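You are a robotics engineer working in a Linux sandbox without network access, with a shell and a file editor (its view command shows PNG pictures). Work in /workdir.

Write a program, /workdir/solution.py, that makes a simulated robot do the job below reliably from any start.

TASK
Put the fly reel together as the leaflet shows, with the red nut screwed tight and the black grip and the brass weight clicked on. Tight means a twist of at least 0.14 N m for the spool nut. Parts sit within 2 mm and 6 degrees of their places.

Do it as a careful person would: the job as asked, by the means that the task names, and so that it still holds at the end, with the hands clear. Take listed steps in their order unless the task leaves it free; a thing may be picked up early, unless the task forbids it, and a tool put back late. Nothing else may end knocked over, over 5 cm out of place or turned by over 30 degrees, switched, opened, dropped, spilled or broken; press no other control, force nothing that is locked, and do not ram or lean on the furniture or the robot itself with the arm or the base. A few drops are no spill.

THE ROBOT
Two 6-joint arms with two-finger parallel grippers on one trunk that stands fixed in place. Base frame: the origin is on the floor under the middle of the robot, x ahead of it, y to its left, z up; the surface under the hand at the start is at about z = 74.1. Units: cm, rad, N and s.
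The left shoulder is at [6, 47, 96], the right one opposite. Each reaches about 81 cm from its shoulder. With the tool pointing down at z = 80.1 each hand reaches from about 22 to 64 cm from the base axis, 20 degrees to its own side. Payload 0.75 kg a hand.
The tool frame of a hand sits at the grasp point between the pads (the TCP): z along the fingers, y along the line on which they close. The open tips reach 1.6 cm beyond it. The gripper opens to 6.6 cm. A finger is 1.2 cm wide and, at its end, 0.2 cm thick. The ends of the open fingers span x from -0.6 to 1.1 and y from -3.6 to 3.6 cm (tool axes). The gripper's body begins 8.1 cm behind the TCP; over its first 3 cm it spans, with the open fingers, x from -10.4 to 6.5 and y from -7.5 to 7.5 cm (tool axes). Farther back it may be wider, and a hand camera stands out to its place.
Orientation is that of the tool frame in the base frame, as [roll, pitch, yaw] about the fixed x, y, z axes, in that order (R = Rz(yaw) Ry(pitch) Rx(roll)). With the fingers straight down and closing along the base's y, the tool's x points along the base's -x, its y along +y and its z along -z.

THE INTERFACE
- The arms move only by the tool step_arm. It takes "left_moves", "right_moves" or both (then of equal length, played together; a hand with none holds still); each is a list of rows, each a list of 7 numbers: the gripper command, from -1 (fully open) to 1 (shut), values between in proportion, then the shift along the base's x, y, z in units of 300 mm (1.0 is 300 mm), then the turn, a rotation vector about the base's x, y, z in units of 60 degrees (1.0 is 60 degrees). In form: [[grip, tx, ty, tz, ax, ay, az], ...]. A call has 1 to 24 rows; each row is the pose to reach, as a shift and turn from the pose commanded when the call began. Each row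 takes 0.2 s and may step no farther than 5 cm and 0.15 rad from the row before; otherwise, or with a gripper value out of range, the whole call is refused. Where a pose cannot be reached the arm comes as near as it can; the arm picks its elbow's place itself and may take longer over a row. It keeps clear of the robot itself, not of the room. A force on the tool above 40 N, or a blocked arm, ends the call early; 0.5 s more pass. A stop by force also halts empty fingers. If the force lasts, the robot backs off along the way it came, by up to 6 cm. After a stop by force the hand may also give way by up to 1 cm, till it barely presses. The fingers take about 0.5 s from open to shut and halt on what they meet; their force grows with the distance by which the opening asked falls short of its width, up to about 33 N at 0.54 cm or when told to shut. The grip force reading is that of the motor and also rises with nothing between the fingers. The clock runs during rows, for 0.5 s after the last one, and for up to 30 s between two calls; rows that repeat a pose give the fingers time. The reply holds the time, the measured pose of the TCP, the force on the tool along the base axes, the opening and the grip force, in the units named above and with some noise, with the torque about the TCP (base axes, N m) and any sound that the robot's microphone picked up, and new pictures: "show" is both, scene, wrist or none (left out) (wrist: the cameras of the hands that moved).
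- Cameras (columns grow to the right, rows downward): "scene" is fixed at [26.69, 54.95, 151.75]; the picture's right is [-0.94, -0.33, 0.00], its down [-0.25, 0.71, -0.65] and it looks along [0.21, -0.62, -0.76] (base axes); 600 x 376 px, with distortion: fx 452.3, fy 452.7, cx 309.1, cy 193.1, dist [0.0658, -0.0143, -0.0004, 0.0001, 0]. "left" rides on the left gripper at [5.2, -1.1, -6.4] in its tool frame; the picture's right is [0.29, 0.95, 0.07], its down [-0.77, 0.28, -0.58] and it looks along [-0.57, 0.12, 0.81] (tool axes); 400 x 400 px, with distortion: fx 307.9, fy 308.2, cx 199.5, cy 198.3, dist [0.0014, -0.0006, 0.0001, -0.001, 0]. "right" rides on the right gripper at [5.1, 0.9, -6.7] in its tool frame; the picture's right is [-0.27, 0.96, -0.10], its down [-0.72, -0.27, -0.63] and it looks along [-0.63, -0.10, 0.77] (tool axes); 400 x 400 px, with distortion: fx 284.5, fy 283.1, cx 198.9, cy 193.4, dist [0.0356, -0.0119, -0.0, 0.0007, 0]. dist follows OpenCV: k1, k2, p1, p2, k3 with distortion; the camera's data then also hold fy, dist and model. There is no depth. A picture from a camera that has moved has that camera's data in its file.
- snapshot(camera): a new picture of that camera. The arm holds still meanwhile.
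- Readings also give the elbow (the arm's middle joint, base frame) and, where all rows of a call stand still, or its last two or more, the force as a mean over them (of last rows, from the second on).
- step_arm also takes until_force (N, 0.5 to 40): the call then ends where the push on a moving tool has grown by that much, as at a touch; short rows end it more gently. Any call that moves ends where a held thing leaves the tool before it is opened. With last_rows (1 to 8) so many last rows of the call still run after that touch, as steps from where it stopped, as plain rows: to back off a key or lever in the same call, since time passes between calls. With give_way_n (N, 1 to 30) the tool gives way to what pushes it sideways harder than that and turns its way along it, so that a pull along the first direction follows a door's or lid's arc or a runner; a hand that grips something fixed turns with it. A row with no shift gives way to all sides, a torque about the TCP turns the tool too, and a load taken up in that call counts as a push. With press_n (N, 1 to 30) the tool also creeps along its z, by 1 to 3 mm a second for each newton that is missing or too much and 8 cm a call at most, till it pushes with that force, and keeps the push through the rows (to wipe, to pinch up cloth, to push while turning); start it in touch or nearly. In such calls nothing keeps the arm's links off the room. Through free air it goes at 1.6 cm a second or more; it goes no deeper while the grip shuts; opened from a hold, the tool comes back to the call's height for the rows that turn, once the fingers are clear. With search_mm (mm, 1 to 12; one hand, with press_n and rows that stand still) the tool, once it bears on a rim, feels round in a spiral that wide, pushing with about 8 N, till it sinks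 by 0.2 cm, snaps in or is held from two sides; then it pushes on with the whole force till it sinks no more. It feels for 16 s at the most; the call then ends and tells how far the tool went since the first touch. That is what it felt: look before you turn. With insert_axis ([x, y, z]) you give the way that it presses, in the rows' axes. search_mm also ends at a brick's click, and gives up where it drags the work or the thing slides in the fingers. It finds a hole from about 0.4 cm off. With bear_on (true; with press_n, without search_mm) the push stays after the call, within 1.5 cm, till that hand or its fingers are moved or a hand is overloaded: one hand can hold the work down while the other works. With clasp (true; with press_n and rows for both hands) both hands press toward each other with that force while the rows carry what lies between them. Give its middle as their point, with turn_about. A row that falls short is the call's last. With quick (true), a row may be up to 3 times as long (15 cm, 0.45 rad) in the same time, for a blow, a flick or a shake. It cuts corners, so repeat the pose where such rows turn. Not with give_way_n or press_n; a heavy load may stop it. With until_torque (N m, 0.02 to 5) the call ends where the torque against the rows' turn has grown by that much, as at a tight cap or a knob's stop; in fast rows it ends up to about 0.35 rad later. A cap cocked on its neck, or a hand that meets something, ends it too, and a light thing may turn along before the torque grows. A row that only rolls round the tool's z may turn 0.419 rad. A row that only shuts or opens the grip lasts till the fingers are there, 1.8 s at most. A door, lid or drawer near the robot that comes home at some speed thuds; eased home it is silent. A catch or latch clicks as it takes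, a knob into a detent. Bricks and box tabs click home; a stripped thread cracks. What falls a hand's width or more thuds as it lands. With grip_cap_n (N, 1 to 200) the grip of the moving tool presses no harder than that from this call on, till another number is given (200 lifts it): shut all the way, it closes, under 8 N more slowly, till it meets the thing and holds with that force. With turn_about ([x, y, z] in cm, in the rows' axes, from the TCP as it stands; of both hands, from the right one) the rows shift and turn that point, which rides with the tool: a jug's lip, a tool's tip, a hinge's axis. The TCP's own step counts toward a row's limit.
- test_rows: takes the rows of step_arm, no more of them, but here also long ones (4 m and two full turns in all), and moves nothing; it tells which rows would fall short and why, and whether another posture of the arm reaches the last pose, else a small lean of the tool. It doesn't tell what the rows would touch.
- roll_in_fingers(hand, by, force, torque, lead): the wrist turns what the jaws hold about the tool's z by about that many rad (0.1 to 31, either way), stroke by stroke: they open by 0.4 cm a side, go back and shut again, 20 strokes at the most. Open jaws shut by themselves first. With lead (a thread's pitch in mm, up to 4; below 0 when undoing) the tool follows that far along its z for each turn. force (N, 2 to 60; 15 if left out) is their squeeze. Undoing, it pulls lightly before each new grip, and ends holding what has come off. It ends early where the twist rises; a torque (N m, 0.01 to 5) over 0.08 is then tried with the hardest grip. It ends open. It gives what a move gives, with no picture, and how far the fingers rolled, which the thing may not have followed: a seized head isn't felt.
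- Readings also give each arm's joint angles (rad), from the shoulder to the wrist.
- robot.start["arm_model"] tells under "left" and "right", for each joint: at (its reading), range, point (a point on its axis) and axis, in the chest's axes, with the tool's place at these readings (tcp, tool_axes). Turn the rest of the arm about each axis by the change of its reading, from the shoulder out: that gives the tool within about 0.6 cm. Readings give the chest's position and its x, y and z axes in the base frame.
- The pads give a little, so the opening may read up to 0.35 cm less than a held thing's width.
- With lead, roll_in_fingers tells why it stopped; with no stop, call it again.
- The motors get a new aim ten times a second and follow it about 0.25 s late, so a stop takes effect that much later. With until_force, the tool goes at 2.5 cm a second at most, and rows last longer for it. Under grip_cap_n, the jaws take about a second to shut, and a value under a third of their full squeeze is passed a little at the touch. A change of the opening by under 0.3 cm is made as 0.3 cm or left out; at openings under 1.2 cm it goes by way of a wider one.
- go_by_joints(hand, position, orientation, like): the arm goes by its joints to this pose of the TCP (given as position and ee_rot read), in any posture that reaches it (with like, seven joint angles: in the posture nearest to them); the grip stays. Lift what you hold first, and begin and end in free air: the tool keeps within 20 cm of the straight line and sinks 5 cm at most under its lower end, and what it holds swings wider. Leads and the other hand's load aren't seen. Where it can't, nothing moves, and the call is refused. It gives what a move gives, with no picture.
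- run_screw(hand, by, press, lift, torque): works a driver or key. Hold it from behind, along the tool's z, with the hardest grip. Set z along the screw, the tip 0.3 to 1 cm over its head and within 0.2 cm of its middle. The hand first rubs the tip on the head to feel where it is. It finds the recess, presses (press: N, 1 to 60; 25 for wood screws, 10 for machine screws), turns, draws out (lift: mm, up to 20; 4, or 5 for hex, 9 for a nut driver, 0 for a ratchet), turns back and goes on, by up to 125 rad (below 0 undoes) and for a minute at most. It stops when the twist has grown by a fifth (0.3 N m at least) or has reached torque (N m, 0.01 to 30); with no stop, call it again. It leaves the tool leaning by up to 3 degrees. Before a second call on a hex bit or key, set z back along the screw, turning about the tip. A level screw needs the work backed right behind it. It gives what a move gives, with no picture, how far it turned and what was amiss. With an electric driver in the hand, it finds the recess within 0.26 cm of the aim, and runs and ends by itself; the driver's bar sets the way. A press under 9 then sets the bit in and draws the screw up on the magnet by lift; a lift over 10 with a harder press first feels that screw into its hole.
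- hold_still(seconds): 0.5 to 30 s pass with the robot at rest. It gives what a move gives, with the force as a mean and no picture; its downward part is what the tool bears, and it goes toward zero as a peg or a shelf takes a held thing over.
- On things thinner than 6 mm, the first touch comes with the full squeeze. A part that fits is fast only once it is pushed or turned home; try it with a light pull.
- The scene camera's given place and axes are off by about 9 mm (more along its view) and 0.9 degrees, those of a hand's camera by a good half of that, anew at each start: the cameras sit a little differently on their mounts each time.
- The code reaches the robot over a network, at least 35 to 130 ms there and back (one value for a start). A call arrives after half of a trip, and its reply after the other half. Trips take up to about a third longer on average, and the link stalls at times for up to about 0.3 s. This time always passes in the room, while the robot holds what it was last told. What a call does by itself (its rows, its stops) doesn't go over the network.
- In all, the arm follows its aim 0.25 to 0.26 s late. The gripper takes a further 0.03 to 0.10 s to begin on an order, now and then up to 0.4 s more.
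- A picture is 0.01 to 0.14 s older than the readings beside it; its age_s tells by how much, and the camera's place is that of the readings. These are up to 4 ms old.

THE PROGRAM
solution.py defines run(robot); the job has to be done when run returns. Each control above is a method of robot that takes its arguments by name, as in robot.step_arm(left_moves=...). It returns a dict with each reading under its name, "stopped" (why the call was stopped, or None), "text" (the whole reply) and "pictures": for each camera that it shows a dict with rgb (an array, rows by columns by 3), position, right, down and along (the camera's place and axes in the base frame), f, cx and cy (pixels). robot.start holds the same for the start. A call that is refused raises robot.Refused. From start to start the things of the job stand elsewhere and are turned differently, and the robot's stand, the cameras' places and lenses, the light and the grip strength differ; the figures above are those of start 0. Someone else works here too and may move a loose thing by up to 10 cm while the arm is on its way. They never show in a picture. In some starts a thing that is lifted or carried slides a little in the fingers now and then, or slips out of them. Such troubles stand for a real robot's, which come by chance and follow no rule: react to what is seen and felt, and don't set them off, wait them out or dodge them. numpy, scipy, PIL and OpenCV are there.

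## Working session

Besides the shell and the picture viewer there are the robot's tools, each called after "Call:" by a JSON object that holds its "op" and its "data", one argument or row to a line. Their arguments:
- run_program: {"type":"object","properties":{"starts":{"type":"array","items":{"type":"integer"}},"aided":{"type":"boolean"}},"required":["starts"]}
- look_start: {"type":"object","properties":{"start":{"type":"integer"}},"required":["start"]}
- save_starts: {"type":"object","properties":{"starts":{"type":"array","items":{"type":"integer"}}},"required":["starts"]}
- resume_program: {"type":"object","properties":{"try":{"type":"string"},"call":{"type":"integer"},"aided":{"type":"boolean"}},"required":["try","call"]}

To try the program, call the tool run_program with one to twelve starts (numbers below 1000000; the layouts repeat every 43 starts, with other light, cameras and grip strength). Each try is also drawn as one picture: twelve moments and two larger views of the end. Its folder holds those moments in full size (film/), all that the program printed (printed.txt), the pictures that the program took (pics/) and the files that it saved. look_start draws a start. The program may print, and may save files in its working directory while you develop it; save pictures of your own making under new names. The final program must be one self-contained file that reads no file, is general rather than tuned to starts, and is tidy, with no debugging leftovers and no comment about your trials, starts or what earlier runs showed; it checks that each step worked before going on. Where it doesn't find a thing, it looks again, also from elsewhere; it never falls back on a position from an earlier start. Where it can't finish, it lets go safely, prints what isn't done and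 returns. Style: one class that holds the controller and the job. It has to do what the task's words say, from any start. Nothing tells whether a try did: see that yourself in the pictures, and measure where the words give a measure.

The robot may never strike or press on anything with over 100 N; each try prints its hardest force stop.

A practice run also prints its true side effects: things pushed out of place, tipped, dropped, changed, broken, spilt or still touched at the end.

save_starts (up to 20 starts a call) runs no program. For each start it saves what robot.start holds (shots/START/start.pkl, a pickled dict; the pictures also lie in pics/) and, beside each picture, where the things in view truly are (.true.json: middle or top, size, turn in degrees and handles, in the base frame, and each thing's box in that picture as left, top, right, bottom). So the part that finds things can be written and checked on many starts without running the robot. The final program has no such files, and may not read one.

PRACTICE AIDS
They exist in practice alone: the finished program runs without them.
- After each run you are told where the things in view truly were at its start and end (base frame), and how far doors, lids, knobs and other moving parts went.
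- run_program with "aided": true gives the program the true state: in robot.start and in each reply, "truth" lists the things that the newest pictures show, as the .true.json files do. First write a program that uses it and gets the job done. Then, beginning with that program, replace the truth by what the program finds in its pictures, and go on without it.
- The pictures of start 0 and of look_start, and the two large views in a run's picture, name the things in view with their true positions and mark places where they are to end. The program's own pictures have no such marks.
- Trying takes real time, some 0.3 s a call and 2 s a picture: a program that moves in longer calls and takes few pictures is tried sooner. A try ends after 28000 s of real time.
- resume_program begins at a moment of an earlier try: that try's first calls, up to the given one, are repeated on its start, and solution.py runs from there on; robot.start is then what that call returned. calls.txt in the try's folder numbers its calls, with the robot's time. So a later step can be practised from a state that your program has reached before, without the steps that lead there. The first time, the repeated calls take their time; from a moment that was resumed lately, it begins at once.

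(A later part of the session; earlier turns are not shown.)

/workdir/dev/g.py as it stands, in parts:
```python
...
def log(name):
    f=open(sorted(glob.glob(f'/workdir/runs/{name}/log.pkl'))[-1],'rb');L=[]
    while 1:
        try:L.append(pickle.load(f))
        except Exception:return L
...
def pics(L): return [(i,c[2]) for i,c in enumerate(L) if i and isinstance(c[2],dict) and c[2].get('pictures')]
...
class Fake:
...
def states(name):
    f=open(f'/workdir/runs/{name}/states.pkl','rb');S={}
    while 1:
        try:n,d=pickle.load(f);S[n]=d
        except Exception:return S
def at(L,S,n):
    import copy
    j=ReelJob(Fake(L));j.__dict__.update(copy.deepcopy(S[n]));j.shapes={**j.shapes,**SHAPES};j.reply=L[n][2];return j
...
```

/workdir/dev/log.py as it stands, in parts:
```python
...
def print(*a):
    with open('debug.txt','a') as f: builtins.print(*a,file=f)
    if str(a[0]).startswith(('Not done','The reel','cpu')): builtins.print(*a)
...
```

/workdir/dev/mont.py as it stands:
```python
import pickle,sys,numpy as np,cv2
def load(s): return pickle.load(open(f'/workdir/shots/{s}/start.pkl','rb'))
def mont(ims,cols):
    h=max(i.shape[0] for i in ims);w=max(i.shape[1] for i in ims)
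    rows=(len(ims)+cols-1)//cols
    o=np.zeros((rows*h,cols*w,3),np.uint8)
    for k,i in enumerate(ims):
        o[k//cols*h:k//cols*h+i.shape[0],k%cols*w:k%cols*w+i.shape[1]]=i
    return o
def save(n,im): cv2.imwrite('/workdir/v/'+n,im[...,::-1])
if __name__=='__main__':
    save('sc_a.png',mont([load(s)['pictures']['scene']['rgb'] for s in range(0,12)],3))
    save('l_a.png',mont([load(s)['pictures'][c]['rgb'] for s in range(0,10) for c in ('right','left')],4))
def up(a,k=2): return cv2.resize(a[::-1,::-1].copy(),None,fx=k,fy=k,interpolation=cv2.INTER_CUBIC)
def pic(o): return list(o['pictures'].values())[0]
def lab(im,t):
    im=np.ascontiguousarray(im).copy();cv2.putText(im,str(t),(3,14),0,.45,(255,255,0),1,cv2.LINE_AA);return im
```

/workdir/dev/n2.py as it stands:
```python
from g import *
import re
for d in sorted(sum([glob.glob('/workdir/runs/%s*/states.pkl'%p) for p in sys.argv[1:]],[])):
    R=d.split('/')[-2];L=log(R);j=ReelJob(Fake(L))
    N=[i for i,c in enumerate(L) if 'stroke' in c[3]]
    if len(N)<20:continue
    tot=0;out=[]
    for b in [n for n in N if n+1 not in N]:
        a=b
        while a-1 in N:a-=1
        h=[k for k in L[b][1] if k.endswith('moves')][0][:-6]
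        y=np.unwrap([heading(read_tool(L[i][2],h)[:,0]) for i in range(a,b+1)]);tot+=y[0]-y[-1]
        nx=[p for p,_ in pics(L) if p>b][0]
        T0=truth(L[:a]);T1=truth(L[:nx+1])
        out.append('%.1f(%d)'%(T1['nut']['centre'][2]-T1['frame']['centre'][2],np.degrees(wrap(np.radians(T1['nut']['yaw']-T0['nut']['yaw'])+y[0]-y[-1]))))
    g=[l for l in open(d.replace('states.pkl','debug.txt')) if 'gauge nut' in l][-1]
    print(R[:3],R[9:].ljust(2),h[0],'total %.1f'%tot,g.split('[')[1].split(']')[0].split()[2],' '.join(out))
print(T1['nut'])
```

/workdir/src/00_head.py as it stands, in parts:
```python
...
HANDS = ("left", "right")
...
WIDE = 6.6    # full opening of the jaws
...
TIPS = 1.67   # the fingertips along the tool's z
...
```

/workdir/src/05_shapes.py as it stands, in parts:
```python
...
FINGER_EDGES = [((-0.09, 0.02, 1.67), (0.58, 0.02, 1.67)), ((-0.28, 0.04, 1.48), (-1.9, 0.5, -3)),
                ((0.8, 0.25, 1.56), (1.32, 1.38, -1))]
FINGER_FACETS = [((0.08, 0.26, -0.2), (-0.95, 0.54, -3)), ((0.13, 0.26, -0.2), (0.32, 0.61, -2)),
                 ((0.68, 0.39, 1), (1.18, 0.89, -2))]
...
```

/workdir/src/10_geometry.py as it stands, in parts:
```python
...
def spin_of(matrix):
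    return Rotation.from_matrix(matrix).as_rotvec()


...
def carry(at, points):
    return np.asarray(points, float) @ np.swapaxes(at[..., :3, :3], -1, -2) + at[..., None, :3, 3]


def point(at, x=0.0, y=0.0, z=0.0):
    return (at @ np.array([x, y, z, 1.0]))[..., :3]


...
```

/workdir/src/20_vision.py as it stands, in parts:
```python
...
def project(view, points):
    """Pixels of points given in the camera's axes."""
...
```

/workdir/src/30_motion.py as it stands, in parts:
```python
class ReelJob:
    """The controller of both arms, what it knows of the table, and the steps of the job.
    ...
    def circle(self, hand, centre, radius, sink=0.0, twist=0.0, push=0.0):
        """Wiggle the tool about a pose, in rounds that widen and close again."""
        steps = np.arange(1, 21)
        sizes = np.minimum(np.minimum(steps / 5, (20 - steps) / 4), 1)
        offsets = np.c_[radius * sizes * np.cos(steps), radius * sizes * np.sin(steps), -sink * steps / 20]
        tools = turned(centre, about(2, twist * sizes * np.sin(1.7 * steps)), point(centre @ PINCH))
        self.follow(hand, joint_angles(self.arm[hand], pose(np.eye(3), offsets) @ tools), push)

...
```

Call:
{"op": "run_program", "data": {
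  "starts": [25,31,33,34,35,37,39,12,15,38],
  "aided": true
}}

```text
start 25: the program ran to its end; ended at 2291 s after 959 calls; force stops 0; side effects: reel knob on the floor; picture: runs/030_start25/film.png
truly, at the start (base frame, cm): reel frame middle [46.1, 4.9, 77.0], turned -89.0 degrees; cork washer middle [49.9, 23.1, 75.8], turned 81.0 degrees; click gear middle [43.7, 23.3, 75.8], turned -108.0 degrees; ball bearing middle [57.5, 3.4, 74.7], turned -173.0 degrees; line spool middle [38.8, -20.7, 76.2], turned 24.0 degrees; spool nut middle [56.9, -18.2, 74.8], turned 53.0 degrees; crank grip middle [32.5, 1.8, 74.9], turned -85.0 degrees; counterweight middle [32.3, 7.8, 74.7], turned 51.0 degrees; washer rest middle [43.8, 22.8, 74.8], turned -87.0 degrees; rubber work mat middle [44.8, 4.9, 73.9], turned -89.0 degrees
truly, at the end (base frame, cm): reel frame middle [42.4, 8.6, 77.0], turned -101.0 degrees; line spool middle [41.6, 8.7, 77.5], turned -100.0 degrees; counterweight middle [32.3, 7.8, 74.7], turned 51.0 degrees; washer rest middle [43.8, 22.8, 74.8], turned -87.0 degrees
Not done: grip, weight
cpu 394 calls 959

start 31: the program ran to its end; ended at 1191 s after 590 calls; force stops 0; side effects: none; picture: runs/030_start31/film.png
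truly, at the start (base frame, cm): reel frame middle [48.6, 0.4, 77.5], turned -86.0 degrees; cork washer middle [41.4, 17.7, 76.3], turned 103.0 degrees; click gear middle [47.7, 19.2, 76.4], turned 108.0 degrees; ball bearing middle [38.5, 22.2, 75.2], turned 18.0 degrees; line spool middle [55.5, -18.8, 76.7], turned -113.0 degrees; spool nut middle [38.0, -25.2, 75.3], turned -44.0 degrees; crank grip middle [45.1, -10.9, 75.5], turned 47.0 degrees; counterweight middle [52.2, -33.6, 74.9], turned 57.0 degrees; washer rest middle [47.7, 19.2, 75.4], turned 103.0 degrees; rubber work mat middle [47.4, 0.3, 74.5], turned -86.0 degrees
truly, at the end (base frame, cm): reel frame middle [39.1, 4.8, 77.5], turned -93.0 degrees; line spool middle [38.3, 4.8, 78.1], turned -93.0 degrees; spool nut middle [38.4, 4.8, 80.4], turned 103.0 degrees; crank grip middle [38.2, 1.3, 79.8], turned -68.0 degrees; counterweight middle [38.5, 8.5, 79.0], turned 69.0 degrees; washer rest middle [47.7, 19.2, 75.4], turned 103.0 degrees
The reel is put together.
cpu 136 calls 590

start 33: the program ran to its end; ended at 1115 s after 570 calls; force stops 0; side effects: none; picture: runs/030_start33/film.png
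truly, at the start (base frame, cm): reel frame middle [41.0, -14.4, 78.2], turned -80.0 degrees; cork washer middle [31.4, 3.2, 77.0], turned -80.0 degrees; click gear middle [37.7, 5.7, 77.0], turned 87.0 degrees; ball bearing middle [28.9, -1.4, 75.9], turned -14.0 degrees; line spool middle [52.5, -33.7, 77.4], turned 109.0 degrees; spool nut middle [51.9, -15.5, 76.0], turned -106.0 degrees; crank grip middle [31.9, -28.3, 76.1], turned -149.0 degrees; counterweight middle [28.2, -16.2, 75.9], turned 81.0 degrees; washer rest middle [37.6, 5.2, 76.0], turned 106.0 degrees; rubber work mat middle [39.8, -14.7, 75.1], turned -80.0 degrees
truly, at the end (base frame, cm): reel frame middle [40.8, -14.7, 78.2], turned -96.0 degrees; cork washer middle [40.0, -14.7, 75.8], turned -88.0 degrees; click gear middle [40.0, -14.6, 76.3], turned 68.0 degrees; ball bearing middle [40.0, -14.6, 77.1], turned -25.0 degrees; line spool middle [40.0, -14.7, 78.7], turned -96.0 degrees; spool nut middle [40.0, -14.6, 81.0], turned 175.0 degrees; crank grip middle [39.6, -18.2, 80.4], turned 129.0 degrees; counterweight middle [40.4, -11.1, 79.6], turned 137.0 degrees; rubber work mat middle [39.8, -14.7, 75.1], turned -80.0 degrees; washer rest middle [37.6, 5.2, 76.0], turned 106.0 degrees
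The reel is put together.
cpu 103 calls 570

start 34: the program ran to its end; ended at 2010 s after 902 calls; force stops 0; side effects: none; picture: runs/030_start34/film.png
truly, at the start (base frame, cm): reel frame middle [44.4, -6.4, 76.5], turned -86.0 degrees; cork washer middle [34.1, 11.9, 75.2], turned -98.0 degrees; click gear middle [40.6, 11.6, 75.3], turned -87.0 degrees; ball bearing middle [45.6, 17.9, 74.1], turned -46.0 degrees; line spool middle [39.6, -31.1, 75.6], turned 39.0 degrees; spool nut middle [48.7, -31.3, 74.2], turned 162.0 degrees; crank grip middle [54.6, 1.3, 74.4], turned 63.0 degrees; counterweight middle [54.4, -5.9, 74.1], turned 26.0 degrees; washer rest middle [40.1, 11.7, 74.3], turned 88.0 degrees; rubber work mat middle [43.2, -6.5, 73.4], turned -86.0 degrees; fly reel leaflet middle [71.4, -2.4, 86.5], turned -82.0 degrees
truly, at the end (base frame, cm): reel frame middle [37.1, -6.8, 76.5], turned -98.0 degrees; line spool middle [36.3, -6.7, 77.0], turned 173.0 degrees; spool nut middle [36.4, -6.7, 79.3], turned -99.0 degrees; crank grip middle [32.8, -6.3, 78.8], turned 143.0 degrees; counterweight middle [42.3, -7.4, 76.1], turned 131.0 degrees; washer rest middle [40.1, 11.7, 74.3], turned 88.0 degrees
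Not done: weight
cpu 312 calls 902

start 35: the program ran to its end; ended at 1252 s after 642 calls; force stops 0; side effects: none; picture: runs/030_start35/film.png
truly, at the start (base frame, cm): reel frame middle [52.2, -0.1, 77.9], turned -90.0 degrees; cork washer middle [46.3, 19.3, 76.7], turned 71.0 degrees; click gear middle [52.1, 18.4, 76.7], turned 73.0 degrees; ball bearing middle [57.0, 9.9, 75.6], turned -18.0 degrees; line spool middle [50.2, -16.1, 77.1], turned -21.0 degrees; spool nut middle [38.1, -7.5, 75.7], turned 71.0 degrees; crank grip middle [37.5, -19.2, 75.7], turned 156.0 degrees; counterweight middle [51.3, -24.9, 75.6], turned -137.0 degrees; washer rest middle [52.4, 18.9, 75.7], turned 86.0 degrees; rubber work mat middle [51.0, -0.1, 74.8], turned -90.0 degrees
truly, at the end (base frame, cm): reel frame middle [42.8, 7.1, 77.9], turned -94.0 degrees; line spool middle [42.0, 7.2, 78.5], turned -93.0 degrees; spool nut middle [42.1, 7.2, 80.8], turned -99.0 degrees; crank grip middle [41.8, 3.7, 80.2], turned 2.0 degrees; counterweight middle [42.2, 10.8, 79.4], turned -79.0 degrees; washer rest middle [52.5, 18.9, 75.7], turned 86.0 degrees
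The reel is put together.
cpu 120 calls 642

start 37: the program ran to its end; ended at 1242 s after 621 calls; force stops 0; side effects: none; picture: runs/030_start37/film.png
truly, at the start (base frame, cm): reel frame middle [47.6, 1.9, 76.8], turned -87.0 degrees; cork washer middle [51.4, 22.9, 75.6], turned -70.0 degrees; click gear middle [45.5, 19.9, 75.7], turned -49.0 degrees; ball bearing middle [33.9, 22.9, 74.5], turned 51.0 degrees; line spool middle [57.0, -20.4, 76.0], turned -172.0 degrees; spool nut middle [59.9, -8.4, 74.6], turned 57.0 degrees; crank grip middle [34.0, -2.7, 74.8], turned -57.0 degrees; counterweight middle [57.1, 9.8, 74.5], turned 115.0 degrees; washer rest middle [45.2, 20.1, 74.7], turned -70.0 degrees; rubber work mat middle [46.3, 1.9, 73.8], turned -87.0 degrees
truly, at the end (base frame, cm): reel frame middle [38.9, 5.4, 76.8], turned -94.0 degrees; line spool middle [38.1, 5.5, 77.4], turned -93.0 degrees; spool nut middle [38.2, 5.4, 79.7], turned -166.0 degrees; crank grip middle [37.9, 1.9, 79.1], turned 122.0 degrees; counterweight middle [38.3, 9.1, 78.3], turned 133.0 degrees; washer rest middle [45.2, 20.1, 74.7], turned -70.0 degrees
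The reel is put together.
cpu 142 calls 621

start 39: the program ran to its end; ended at 421 s after 158 calls; force stops 0; side effects: none; picture: runs/030_start39/film.png
truly, at the start (base frame, cm): reel frame middle [39.0, 0.0, 77.6], turned -90.0 degrees; cork washer middle [31.4, 19.1, 76.4], turned 85.0 degrees; click gear middle [37.9, 19.0, 76.4], turned -79.0 degrees; ball bearing middle [39.1, 14.9, 75.3], turned 176.0 degrees; line spool middle [44.0, -22.0, 76.8], turned 173.0 degrees; spool nut middle [27.9, -0.6, 75.4], turned -152.0 degrees; crank grip middle [49.5, 5.9, 75.5], turned -128.0 degrees; counterweight middle [56.6, -9.7, 75.0], turned 16.0 degrees; washer rest middle [37.9, 19.0, 75.4], turned 90.0 degrees; rubber work mat middle [37.8, 0.0, 74.5], turned -90.0 degrees; fly reel leaflet middle [70.9, -1.2, 87.6], turned -101.0 degrees
truly, at the end (base frame, cm): reel frame middle [35.8, -8.3, 77.6], turned -90.0 degrees; cork washer middle [31.3, 19.2, 76.4], turned 84.0 degrees; click gear middle [37.9, 19.0, 76.4], turned -79.0 degrees; ball bearing middle [39.1, 14.9, 75.3], turned 176.0 degrees; line spool middle [44.0, -22.0, 76.8], turned 173.0 degrees; spool nut middle [27.9, -0.6, 75.4], turned -152.0 degrees; crank grip middle [49.4, 6.0, 75.5], turned 166.0 degrees; counterweight middle [56.6, -9.7, 75.0], turned 16.0 degrees; washer rest middle [37.9, 19.0, 75.4], turned 90.0 degrees
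Not done: washer, gear, bearing, spool, nut, grip, weight
cpu 84 calls 158

start 12: the program ran to its end; ended at 1172 s after 601 calls; force stops 0; side effects: none; picture: runs/030_start12/film.png
truly, at the start (base frame, cm): reel frame middle [44.9, -16.5, 77.5], turned -78.0 degrees; cork washer middle [33.1, 3.8, 76.3], turned -115.0 degrees; click gear middle [39.7, 4.2, 76.4], turned 81.0 degrees; ball bearing middle [44.5, 17.1, 74.9], turned 71.0 degrees; line spool middle [54.9, -33.5, 76.7], turned 88.0 degrees; spool nut middle [35.1, -16.9, 75.3], turned 147.0 degrees; crank grip middle [31.2, -13.5, 75.5], turned 1.0 degrees; counterweight middle [46.7, -42.0, 75.2], turned -178.0 degrees; washer rest middle [39.7, 4.2, 75.4], turned 92.0 degrees; rubber work mat middle [43.7, -16.8, 74.5], turned -78.0 degrees
truly, at the end (base frame, cm): reel frame middle [41.2, -9.3, 77.5], turned -91.0 degrees; line spool middle [40.4, -9.3, 78.1], turned -91.0 degrees; spool nut middle [40.4, -9.3, 80.4], turned 67.0 degrees; rubber work mat middle [43.7, -16.8, 74.5], turned -78.0 degrees; washer rest middle [39.7, 4.2, 75.4], turned 92.0 degrees
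The reel is put together.
cpu 153 calls 601

start 15: the program ran to its end; ended at 1120 s after 555 calls; force stops 0; side effects: none; picture: runs/030_start15/film.png
truly, at the start (base frame, cm): reel frame middle [44.5, -0.6, 77.9], turned -94.0 degrees; cork washer middle [52.9, 18.2, 76.7], turned -79.0 degrees; click gear middle [45.8, 18.9, 76.7], turned 87.0 degrees; ball bearing middle [36.6, -10.3, 75.6], turned 97.0 degrees; line spool middle [40.3, -26.6, 77.1], turned 77.0 degrees; spool nut middle [54.2, 0.4, 75.7], turned 29.0 degrees; crank grip middle [32.8, -15.8, 75.8], turned -172.0 degrees; counterweight middle [52.6, -22.2, 75.6], turned -173.0 degrees; rubber work mat middle [43.3, -0.5, 74.8], turned -94.0 degrees; washer rest middle [46.1, 18.9, 75.7], turned -96.0 degrees
truly, at the end (base frame, cm): reel frame middle [37.7, 4.6, 77.9], turned -97.0 degrees; line spool middle [37.0, 4.6, 78.4], turned -98.0 degrees; spool nut middle [37.0, 4.7, 80.7], turned -61.0 degrees; crank grip middle [36.5, 1.1, 80.2], turned -132.0 degrees; counterweight middle [37.5, 8.2, 79.3], turned 158.0 degrees
The reel is put together.
cpu 111 calls 555

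start 38: the program ran to its end; ended at 1312 s after 643 calls; force stops 0; side effects: none; picture: runs/030_start38/film.png
truly, at the start (base frame, cm): reel frame middle [53.6, 1.5, 78.2], turned -81.0 degrees; cork washer middle [42.6, 18.3, 76.9], turned -95.0 degrees; click gear middle [49.5, 19.0, 77.0], turned 91.0 degrees; ball bearing middle [41.7, 26.7, 75.8], turned -164.0 degrees; line spool middle [57.4, -23.1, 77.3], turned -87.0 degrees; spool nut middle [65.4, -12.3, 75.9], turned 6.0 degrees; crank grip middle [38.9, 14.7, 76.1], turned 14.0 degrees; counterweight middle [51.6, -36.1, 75.5], turned 66.0 degrees; rubber work mat middle [52.3, 1.3, 75.1], turned -81.0 degrees; washer rest middle [49.5, 19.0, 76.0], turned 95.0 degrees
truly, at the end (base frame, cm): reel frame middle [48.0, -13.9, 78.2], turned -91.0 degrees; line spool middle [47.2, -13.8, 78.7], turned -91.0 degrees; spool nut middle [47.2, -13.9, 81.0], turned -38.0 degrees; crank grip middle [47.2, -17.4, 80.4], turned 177.0 degrees; counterweight middle [47.3, -10.2, 79.6], turned 164.0 degrees; washer rest middle [49.5, 19.0, 76.0], turned 95.0 degrees
The reel is put together.
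cpu 131 calls 643
```

```bash
cd /workdir && awk '/===== washer/,0' runs/030_start39/debug.txt | grep -v ' lower ' | cut -c1-200 | head -60; cd dev; python n2.py 030
```

```text
68 ===== washer t 181.40 cpu 45.39
68 station 21.96 1.50
68 move frame 1.50 right [ 38.04 -10.11  80.33] [-0.  0. -1.] [34.71 -7.54 80.03] [ 0. -0. -1.]
69 track frame 0.04 [0.82] [ 0.21  0.46 -0.45] | TRUE frame [-0.95 -2.22 -0.02] tilt 0/0 dyaw -1
Setback: the frame is not where it was.
73 track frame 0.15 [0.96 0.97] [ 0.31  2.52 -0.55] | TRUE frame [-0.85 -0.13 -0.12] tilt 0/0 dyaw 1
95 track frame 0.73 [0.95 0.97] [-0.44 -0.12 -0.86] | TRUE frame [-0.51  0.95 -0.43] tilt 0/0 dyaw 0
95 station 74.83 1.49
95 move frame 1.55 right [38.72 -6.45 79.47] [-0.  0. -1.] [34.73 -7.48 80.03] [ 0. -0. -1.]
96 track frame 0.80 [0.86] [ 0.02 -0.04  0.03] | TRUE frame [-0.5  0.9 -0.4] tilt 0/0 dyaw 0
97 track frame 0.80 [0.86 0.75] [-0.04 -0.01  0.02] | TRUE frame [-0.54  0.9  -0.38] tilt 0/0 dyaw 1
98 track frame 0.81 [0.75 0.69] [-0.01  0.01 -0.  ] | TRUE frame [-0.55  0.91 -0.38] tilt 0/0 dyaw 0
98 pick [0.01 0.12 0.02]
99 grasp frame 0.68 31.40
101 inspect frame [0.84 0.74 0.74 0.78] [-0.02  0.02  0.01] [ 0.01 -0.07  0.  ] | TRUE frame [-0.58  0.96 -0.31] tilt 0/0 dyaw 1
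115 track frame 0.76 [1. 1.] [-0.04 -0.01  0.04] | TRUE frame [-0.56  0.9  -0.33] tilt 0/0 dyaw 1
118 locate washer 0.46 | TRUE washer [-0.48 -0.12 -0.49] tilt 1/0
118 plan washer 14.20 left [31.35 18.98 77.12] [-0.12  0.   -0.99] [34.38 -7.01 76.68] [ 0.03 -0.11 -0.99]
118 move washer 14.74 left [31.21 18.98 77.16] [-0.01  0.   -1.  ] [33.76  3.6  76.33] [ 0.  0. -1.]
119 track washer 0.14 [0.53] [-0.23  0.59 -0.  ] | TRUE washer [-0.71  0.46 -0.49] tilt 1/0
Setback: the washer is not where it was.
124 track frame 0.43 [1.   0.92] [ 0.86 -1.56 -0.16] | TRUE frame [ 0.3  -0.67 -0.49] tilt 0/0 dyaw 0
124 station 1.76 1.38
126 locate washer 0.49 | TRUE washer [-1.49 -0.91 -0.37] tilt 1/0
126 plan washer 10.71 left [30.49 18.19 77.18] [-0.24  0.   -0.97] [35.21 -8.44 76.47] [ 0.06 -0.21 -0.98]
127 track washer 0.19 [0.68] [ 0.31  0.42 -0.  ] | TRUE washer [-1.18 -0.49 -0.37] tilt 1/0
Setback: the washer is not where it was.
131 track frame 0.37 [1.   0.97] [0.34 1.41 0.09] | TRUE frame [ 0.65  0.75 -0.4 ] tilt 0/0 dyaw 1
131 station 2.39 1.36
133 locate washer 0.48 | TRUE washer [-0.21  0.07 -0.38] tilt 0/0
133 plan washer 10.45 left [31.74 19.17 77.18] [-0.21  0.   -0.98] [35.3  -7.17 76.56] [ 0.15 -0.15 -0.98]
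134 track washer 0.66 [0.75] [ 0.93 -0.07 -0.  ] | TRUE washer [ 0.72  0.   -0.38] tilt 1/0
135 track washer 0.48 [0.75 0.73] [0.01 0.02 0.  ] | TRUE washer [ 0.83 -0.08 -0.38] tilt 1/0
136 track washer 0.35 [0.74 0.75] [ 0.14  0.15 -0.  ] | TRUE washer [ 0.97  0.07 -0.38] tilt 1/0
Setback: the washer is not where it was.
142 track frame 0.42 [1. 1.] [-0.05 -0.69 -0.06] | TRUE frame [ 0.59  0.06 -0.47] tilt 0/0 dyaw 1
142 station 2.17 1.37
144 locate washer 0.40 | TRUE washer [ 1.56 -0.83 -0.69] tilt 1/0
144 plan washer 24.43 left [33.39 18.51 76.87] [-0.2  -0.05 -0.98] [35.25 -7.86 76.49] [ 0.15 -0.15 -0.98]
144 move washer 23.55 left [33.12 18.44 76.96] [ 0.01  0.   -1.  ] [33.75  2.67 76.32] [ 0.  0. -1.]
145 track washer 0.03 [0.56] [0.37 0.2  0.  ] | TRUE washer [ 1.93 -0.63 -0.69] tilt 1/0
Setback: the washer is not where it was.
150 track frame 0.39 [0.89 1.  ] [ 0.61 -1.38  0.16] | TRUE frame [ 1.21 -1.32 -0.31] tilt 0/0 dyaw 1
150 station 2.79 1.43
152 locate washer 0.48 | TRUE washer [ 0.69 -0.67 -0.45] tilt 0/0
152 plan washer 14.68 left [32.65 18.7  77.04] [-0.31 -0.08 -0.95] [35.76 -9.14 76.58] [ 0.23 -0.23 -0.95]
152 move washer 12.26 left [31.72 18.45 77.2 ] [ 0.  0. -1.] [33.21  0.52 76.31] [-0. -0. -1.]
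153 track washer 0.12 [0.54] [ 0.34 -0.62 -0.  ] | TRUE washer [ 1.04 -1.29 -0.45] tilt 0/0
Setback: the washer is not where it was.
Not done: washer, gear, bearing, spool, nut, grip, weight
cpu 84 calls 158
030 12 r total 37.9 0.07 3.4(0) 3.3(-13) 3.2(-7) 3.1(1) 3.1(-15) 3.0(8) 2.9(-3) 2.9(20) 2.9(3)
030 15 l total 38.0 0.01 3.3(0) 3.3(0) 3.2(0) 3.1(0) 3.0(0) 2.9(0) 2.9(0) 2.8(6) 2.8(4)
030 25 l total 38.3 0.02 3.3(0) 3.3(-1) 3.2(7) 3.1(-2) 3.0(1) 2.9(0) 2.8(0) 2.8(9) 2.8(7)
030 31 l total 38.0 -0.01 3.4(10) 3.3(-16) 3.2(-14) 3.1(-15) 3.0(1) 3.0(9) 2.9(7) 2.9(5) 2.9(19)
030 33 r total 38.7 -0.04 3.3(1) 3.2(2) 3.2(-10) 3.1(-15) 3.0(-14) 2.9(-2) 2.8(0) 2.8(31) 2.8(44)
030 34 r total 38.7 0.01 3.3(0) 3.2(7) 3.2(1) 3.1(-7) 3.0(4) 2.9(0) 2.8(-7) 2.8(4) 2.8(38)
030 35 l total 38.0 0. 3.4(0) 3.3(11) 3.2(6) 3.1(8) 3.0(-14) 3.0(-8) 2.9(-5) 2.9(4) 2.9(17)
030 37 l total 38.4 -0. 3.4(1) 3.3(1) 3.2(0) 3.2(0) 3.1(0) 3.0(0) 2.9(0) 2.9(17) 2.9(13)
030 38 r total 38.8 0.02 3.3(8) 3.2(-3) 3.1(20) 3.1(-9) 3.0(3) 2.9(0) 2.8(-3) 2.8(20) 2.8(20)
{'name': 'spool nut', 'centre': [46.9, -14.1, 81.0], 'size': [2.7, 2.7, 1.4], 'yaw': -37.0, 'tilt': 0, 'foot_top_z': [80.3, 81.7]}
```

```bash
cd /workdir && awk '/===== washer/{exit}1' runs/030_start39/debug.txt | cut -c1-170; cd dev; cat > w3.py <<'EOF'
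from g import *
R='030_start39';L=log(R);last=None
for i,o in pics(L):
    for t in o.get('truth') or []:
        if t['name']=='reel frame' and (t['centre'],t['yaw'])!=last:last=t['centre'],t['yaw'];print(i,last,L[i][3][-6:-3],list(o['pictures']))
EOF
python w3.py
```

```text
22 frame left 0 0.75 1.00 0.70 [-0.33  0.72 -2.09]
22 frame left 0 0.74 1.00 17.65 [-0.71 -0.48 -0.2 ]
22 frame right 0 0.75 1.00 3.88 [ 0.31 -3.03  2.12]
22 frame right 0 0.74 1.00 3.74 [-0.05 -0.62  0.02]
23 frame right 0 0.80 1.00 0.75 [ 0.02 -0.06 -0.04]
25 frame right 0 0.74 1.00 3.03 [-0.14 -0.09  0.29]
28 frame right 0 0.74 1.00 2.90 [-0.09  0.13  0.07]
30 frame right 0 0.76 1.00 374.23 [ 0.77 -7.39  0.13]
31 frame right 1 0.78 1.00 0.44 [-0.06 -0.03  0.02]
32 frame right 1 0.80 1.00 0.57 [-0.03  0.06 -0.  ]
34 frame right 1 0.75 1.00 0.89 [-0.04  0.04  0.02]
35 frame right 1 0.75 1.00 0.19 [ 0.03 -0.01  0.  ]
37 frame not seen 0.39 1.00
39 frame left 1 0.77 0.85 37.75 [-1.61 -2.02  0.21]
41 frame left 2 0.81 0.93 53.26 [ 2.5   0.41 -0.09]
43 frame left 3 0.76 1.00 67.37 [-1.86 -1.21 -0.21]
44 frame left 4 0.74 0.97 3.24 [-0.13  0.01  0.18]
46 frame not seen 0.24 1.00
47 frame not seen 0.39 1.00
48 frame left 4 0.67 0.93 38.98 [ 0.32 -1.06  1.05]
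68 leaflet 158 316
68 mat 0.33
68 rest 0.46
68 spool [[0.67, 0.76, 43.94, -21.43, 76.33, 1.0]]
68 | TRUE spool [-0.06  0.57 -0.47] tilt 1/0 dyaw 0
68 gear [[0.34, 0.35, 37.93, 19.21, 74.88, 1.0], [0.34, 0.32, 37.84, 19.16, 75.15, 1.0], [0.3, 0.28, 30.48, 18.48, 77.71, 1.0]]
68 | TRUE gear [ 0.03  0.21 -1.52] tilt 0/0
68 washer [[0.44, 0.44, 31.38, 19.25, 74.31, 1.0], [0.4, 0.47, 31.38, 19.25, 74.39, 1.0], [0.34, 0.43, 30.98, 19.1, 75.91, 1.0]]
68 | TRUE washer [-0.02  0.15 -2.09] tilt 0/0
68 nut [[0.51, 0.44, 27.03, 0.03, 75.94, 1.0], [0.48, 0.39, 26.98, -0.03, 76.69, 1.0]]
68 | TRUE nut [-0.87  0.63  0.54] tilt 0/0
68 weight [[0.45, 0.43, 56.1, -9.17, 75.14, 1.0], [0.26, 0.25, 28.41, 16.74, 76.4, 1.0]]
68 | TRUE weight [-0.5   0.53  0.14] tilt 0/0
68 bearing [[0.42, 0.37, 38.23, 15.12, 75.31, 1.0], [0.3, 0.36, 38.13, -3.0, 75.0, 1.0], [0.31, 0.33, 37.96, 14.9, 75.75, 1.0]]
68 | TRUE bearing [-0.87  0.22  0.01] tilt 0/0
68 grip [[0.84, 0.43, 44.33, -5.0, 76.15, 0.07], [0.73, 0.43, 44.33, -5.0, 76.16, 0.07]]
68 | TRUE grip [ -5.07 -11.     0.65] tilt 86/86
68 survey 57.15 17 | TRUE frame [-1.16 -2.67  0.43] tilt 0/0 dyaw -1
4 ([39.0, 0.0, 77.6], -90.0) ['survey', 'scan', 'look_from'] ['left']
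30 ([39.7, -7.3, 77.6], -89.0) ['attempt', 'survey', 'look_from'] ['right']
101 ([35.8, -8.5, 81.9], -90.0) ['place_frame', 'move', 'set_down'] ['right']
114 ([35.8, -8.3, 77.6], -90.0) ['find_reel', 'look_at', 'look_from'] ['right']
```

```bash
cd /workdir/dev; cat > w4.py <<'EOF'
from g import *
ims=[]
for R in sys.argv[1:]:
    L=log(R);S=states(R);j0=ReelJob(Fake(L));j=at(L,S,sorted(S)[25])
    for h in HANDS:
        D=inv(j0.mount[h])@j.mount[h];print(R,h,point(D),np.degrees(spin_of(D[:3,:3])),'tips in cam',point(inv(j0.mount[h]),z=TIPS),point(inv(j.mount[h]),z=TIPS)-point(inv(j0.mount[h]),z=TIPS))
        P=[o['pictures'][h] for i,o in pics(L) if h in o['pictures']][:9]
        for im in P[2]['rgb'],np.median([p['rgb'] for p in P],0).astype(np.uint8):
            im=cv2.resize(im,None,fx=1.5,fy=1.5)
            for M,c in (j0.mount[h],(255,0,0)),(j.mount[h],(0,255,255)):
                for e in FINGER_EDGES+FINGER_FACETS:
                    for s in -1,1:
                        a,b=np.add(e,(0,WIDE/2,0))*(1,s,1)
                        for p in project(P[0],carry(inv(M),np.linspace(a,b,12))):cv2.circle(im,tuple(np.round(p*1.5+.25).astype(int)),1,c,-1)
            ims.append(im)
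save('s.png',mont(ims,2))
EOF
python w4.py 030_start39
```

```text
030_start39 left [0.4  0.19 2.74] [-0.07 -0.07 -0.13] tips in cam [-0.49 -1.34  9.19] [-0.39 -0.2  -2.74]
030_start39 right [ 0.36 -0.27  0.46] [-0.03 -0.08 -0.15] tips in cam [ 0.79 -0.45  9.81] [-0.35  0.27 -0.46]
```

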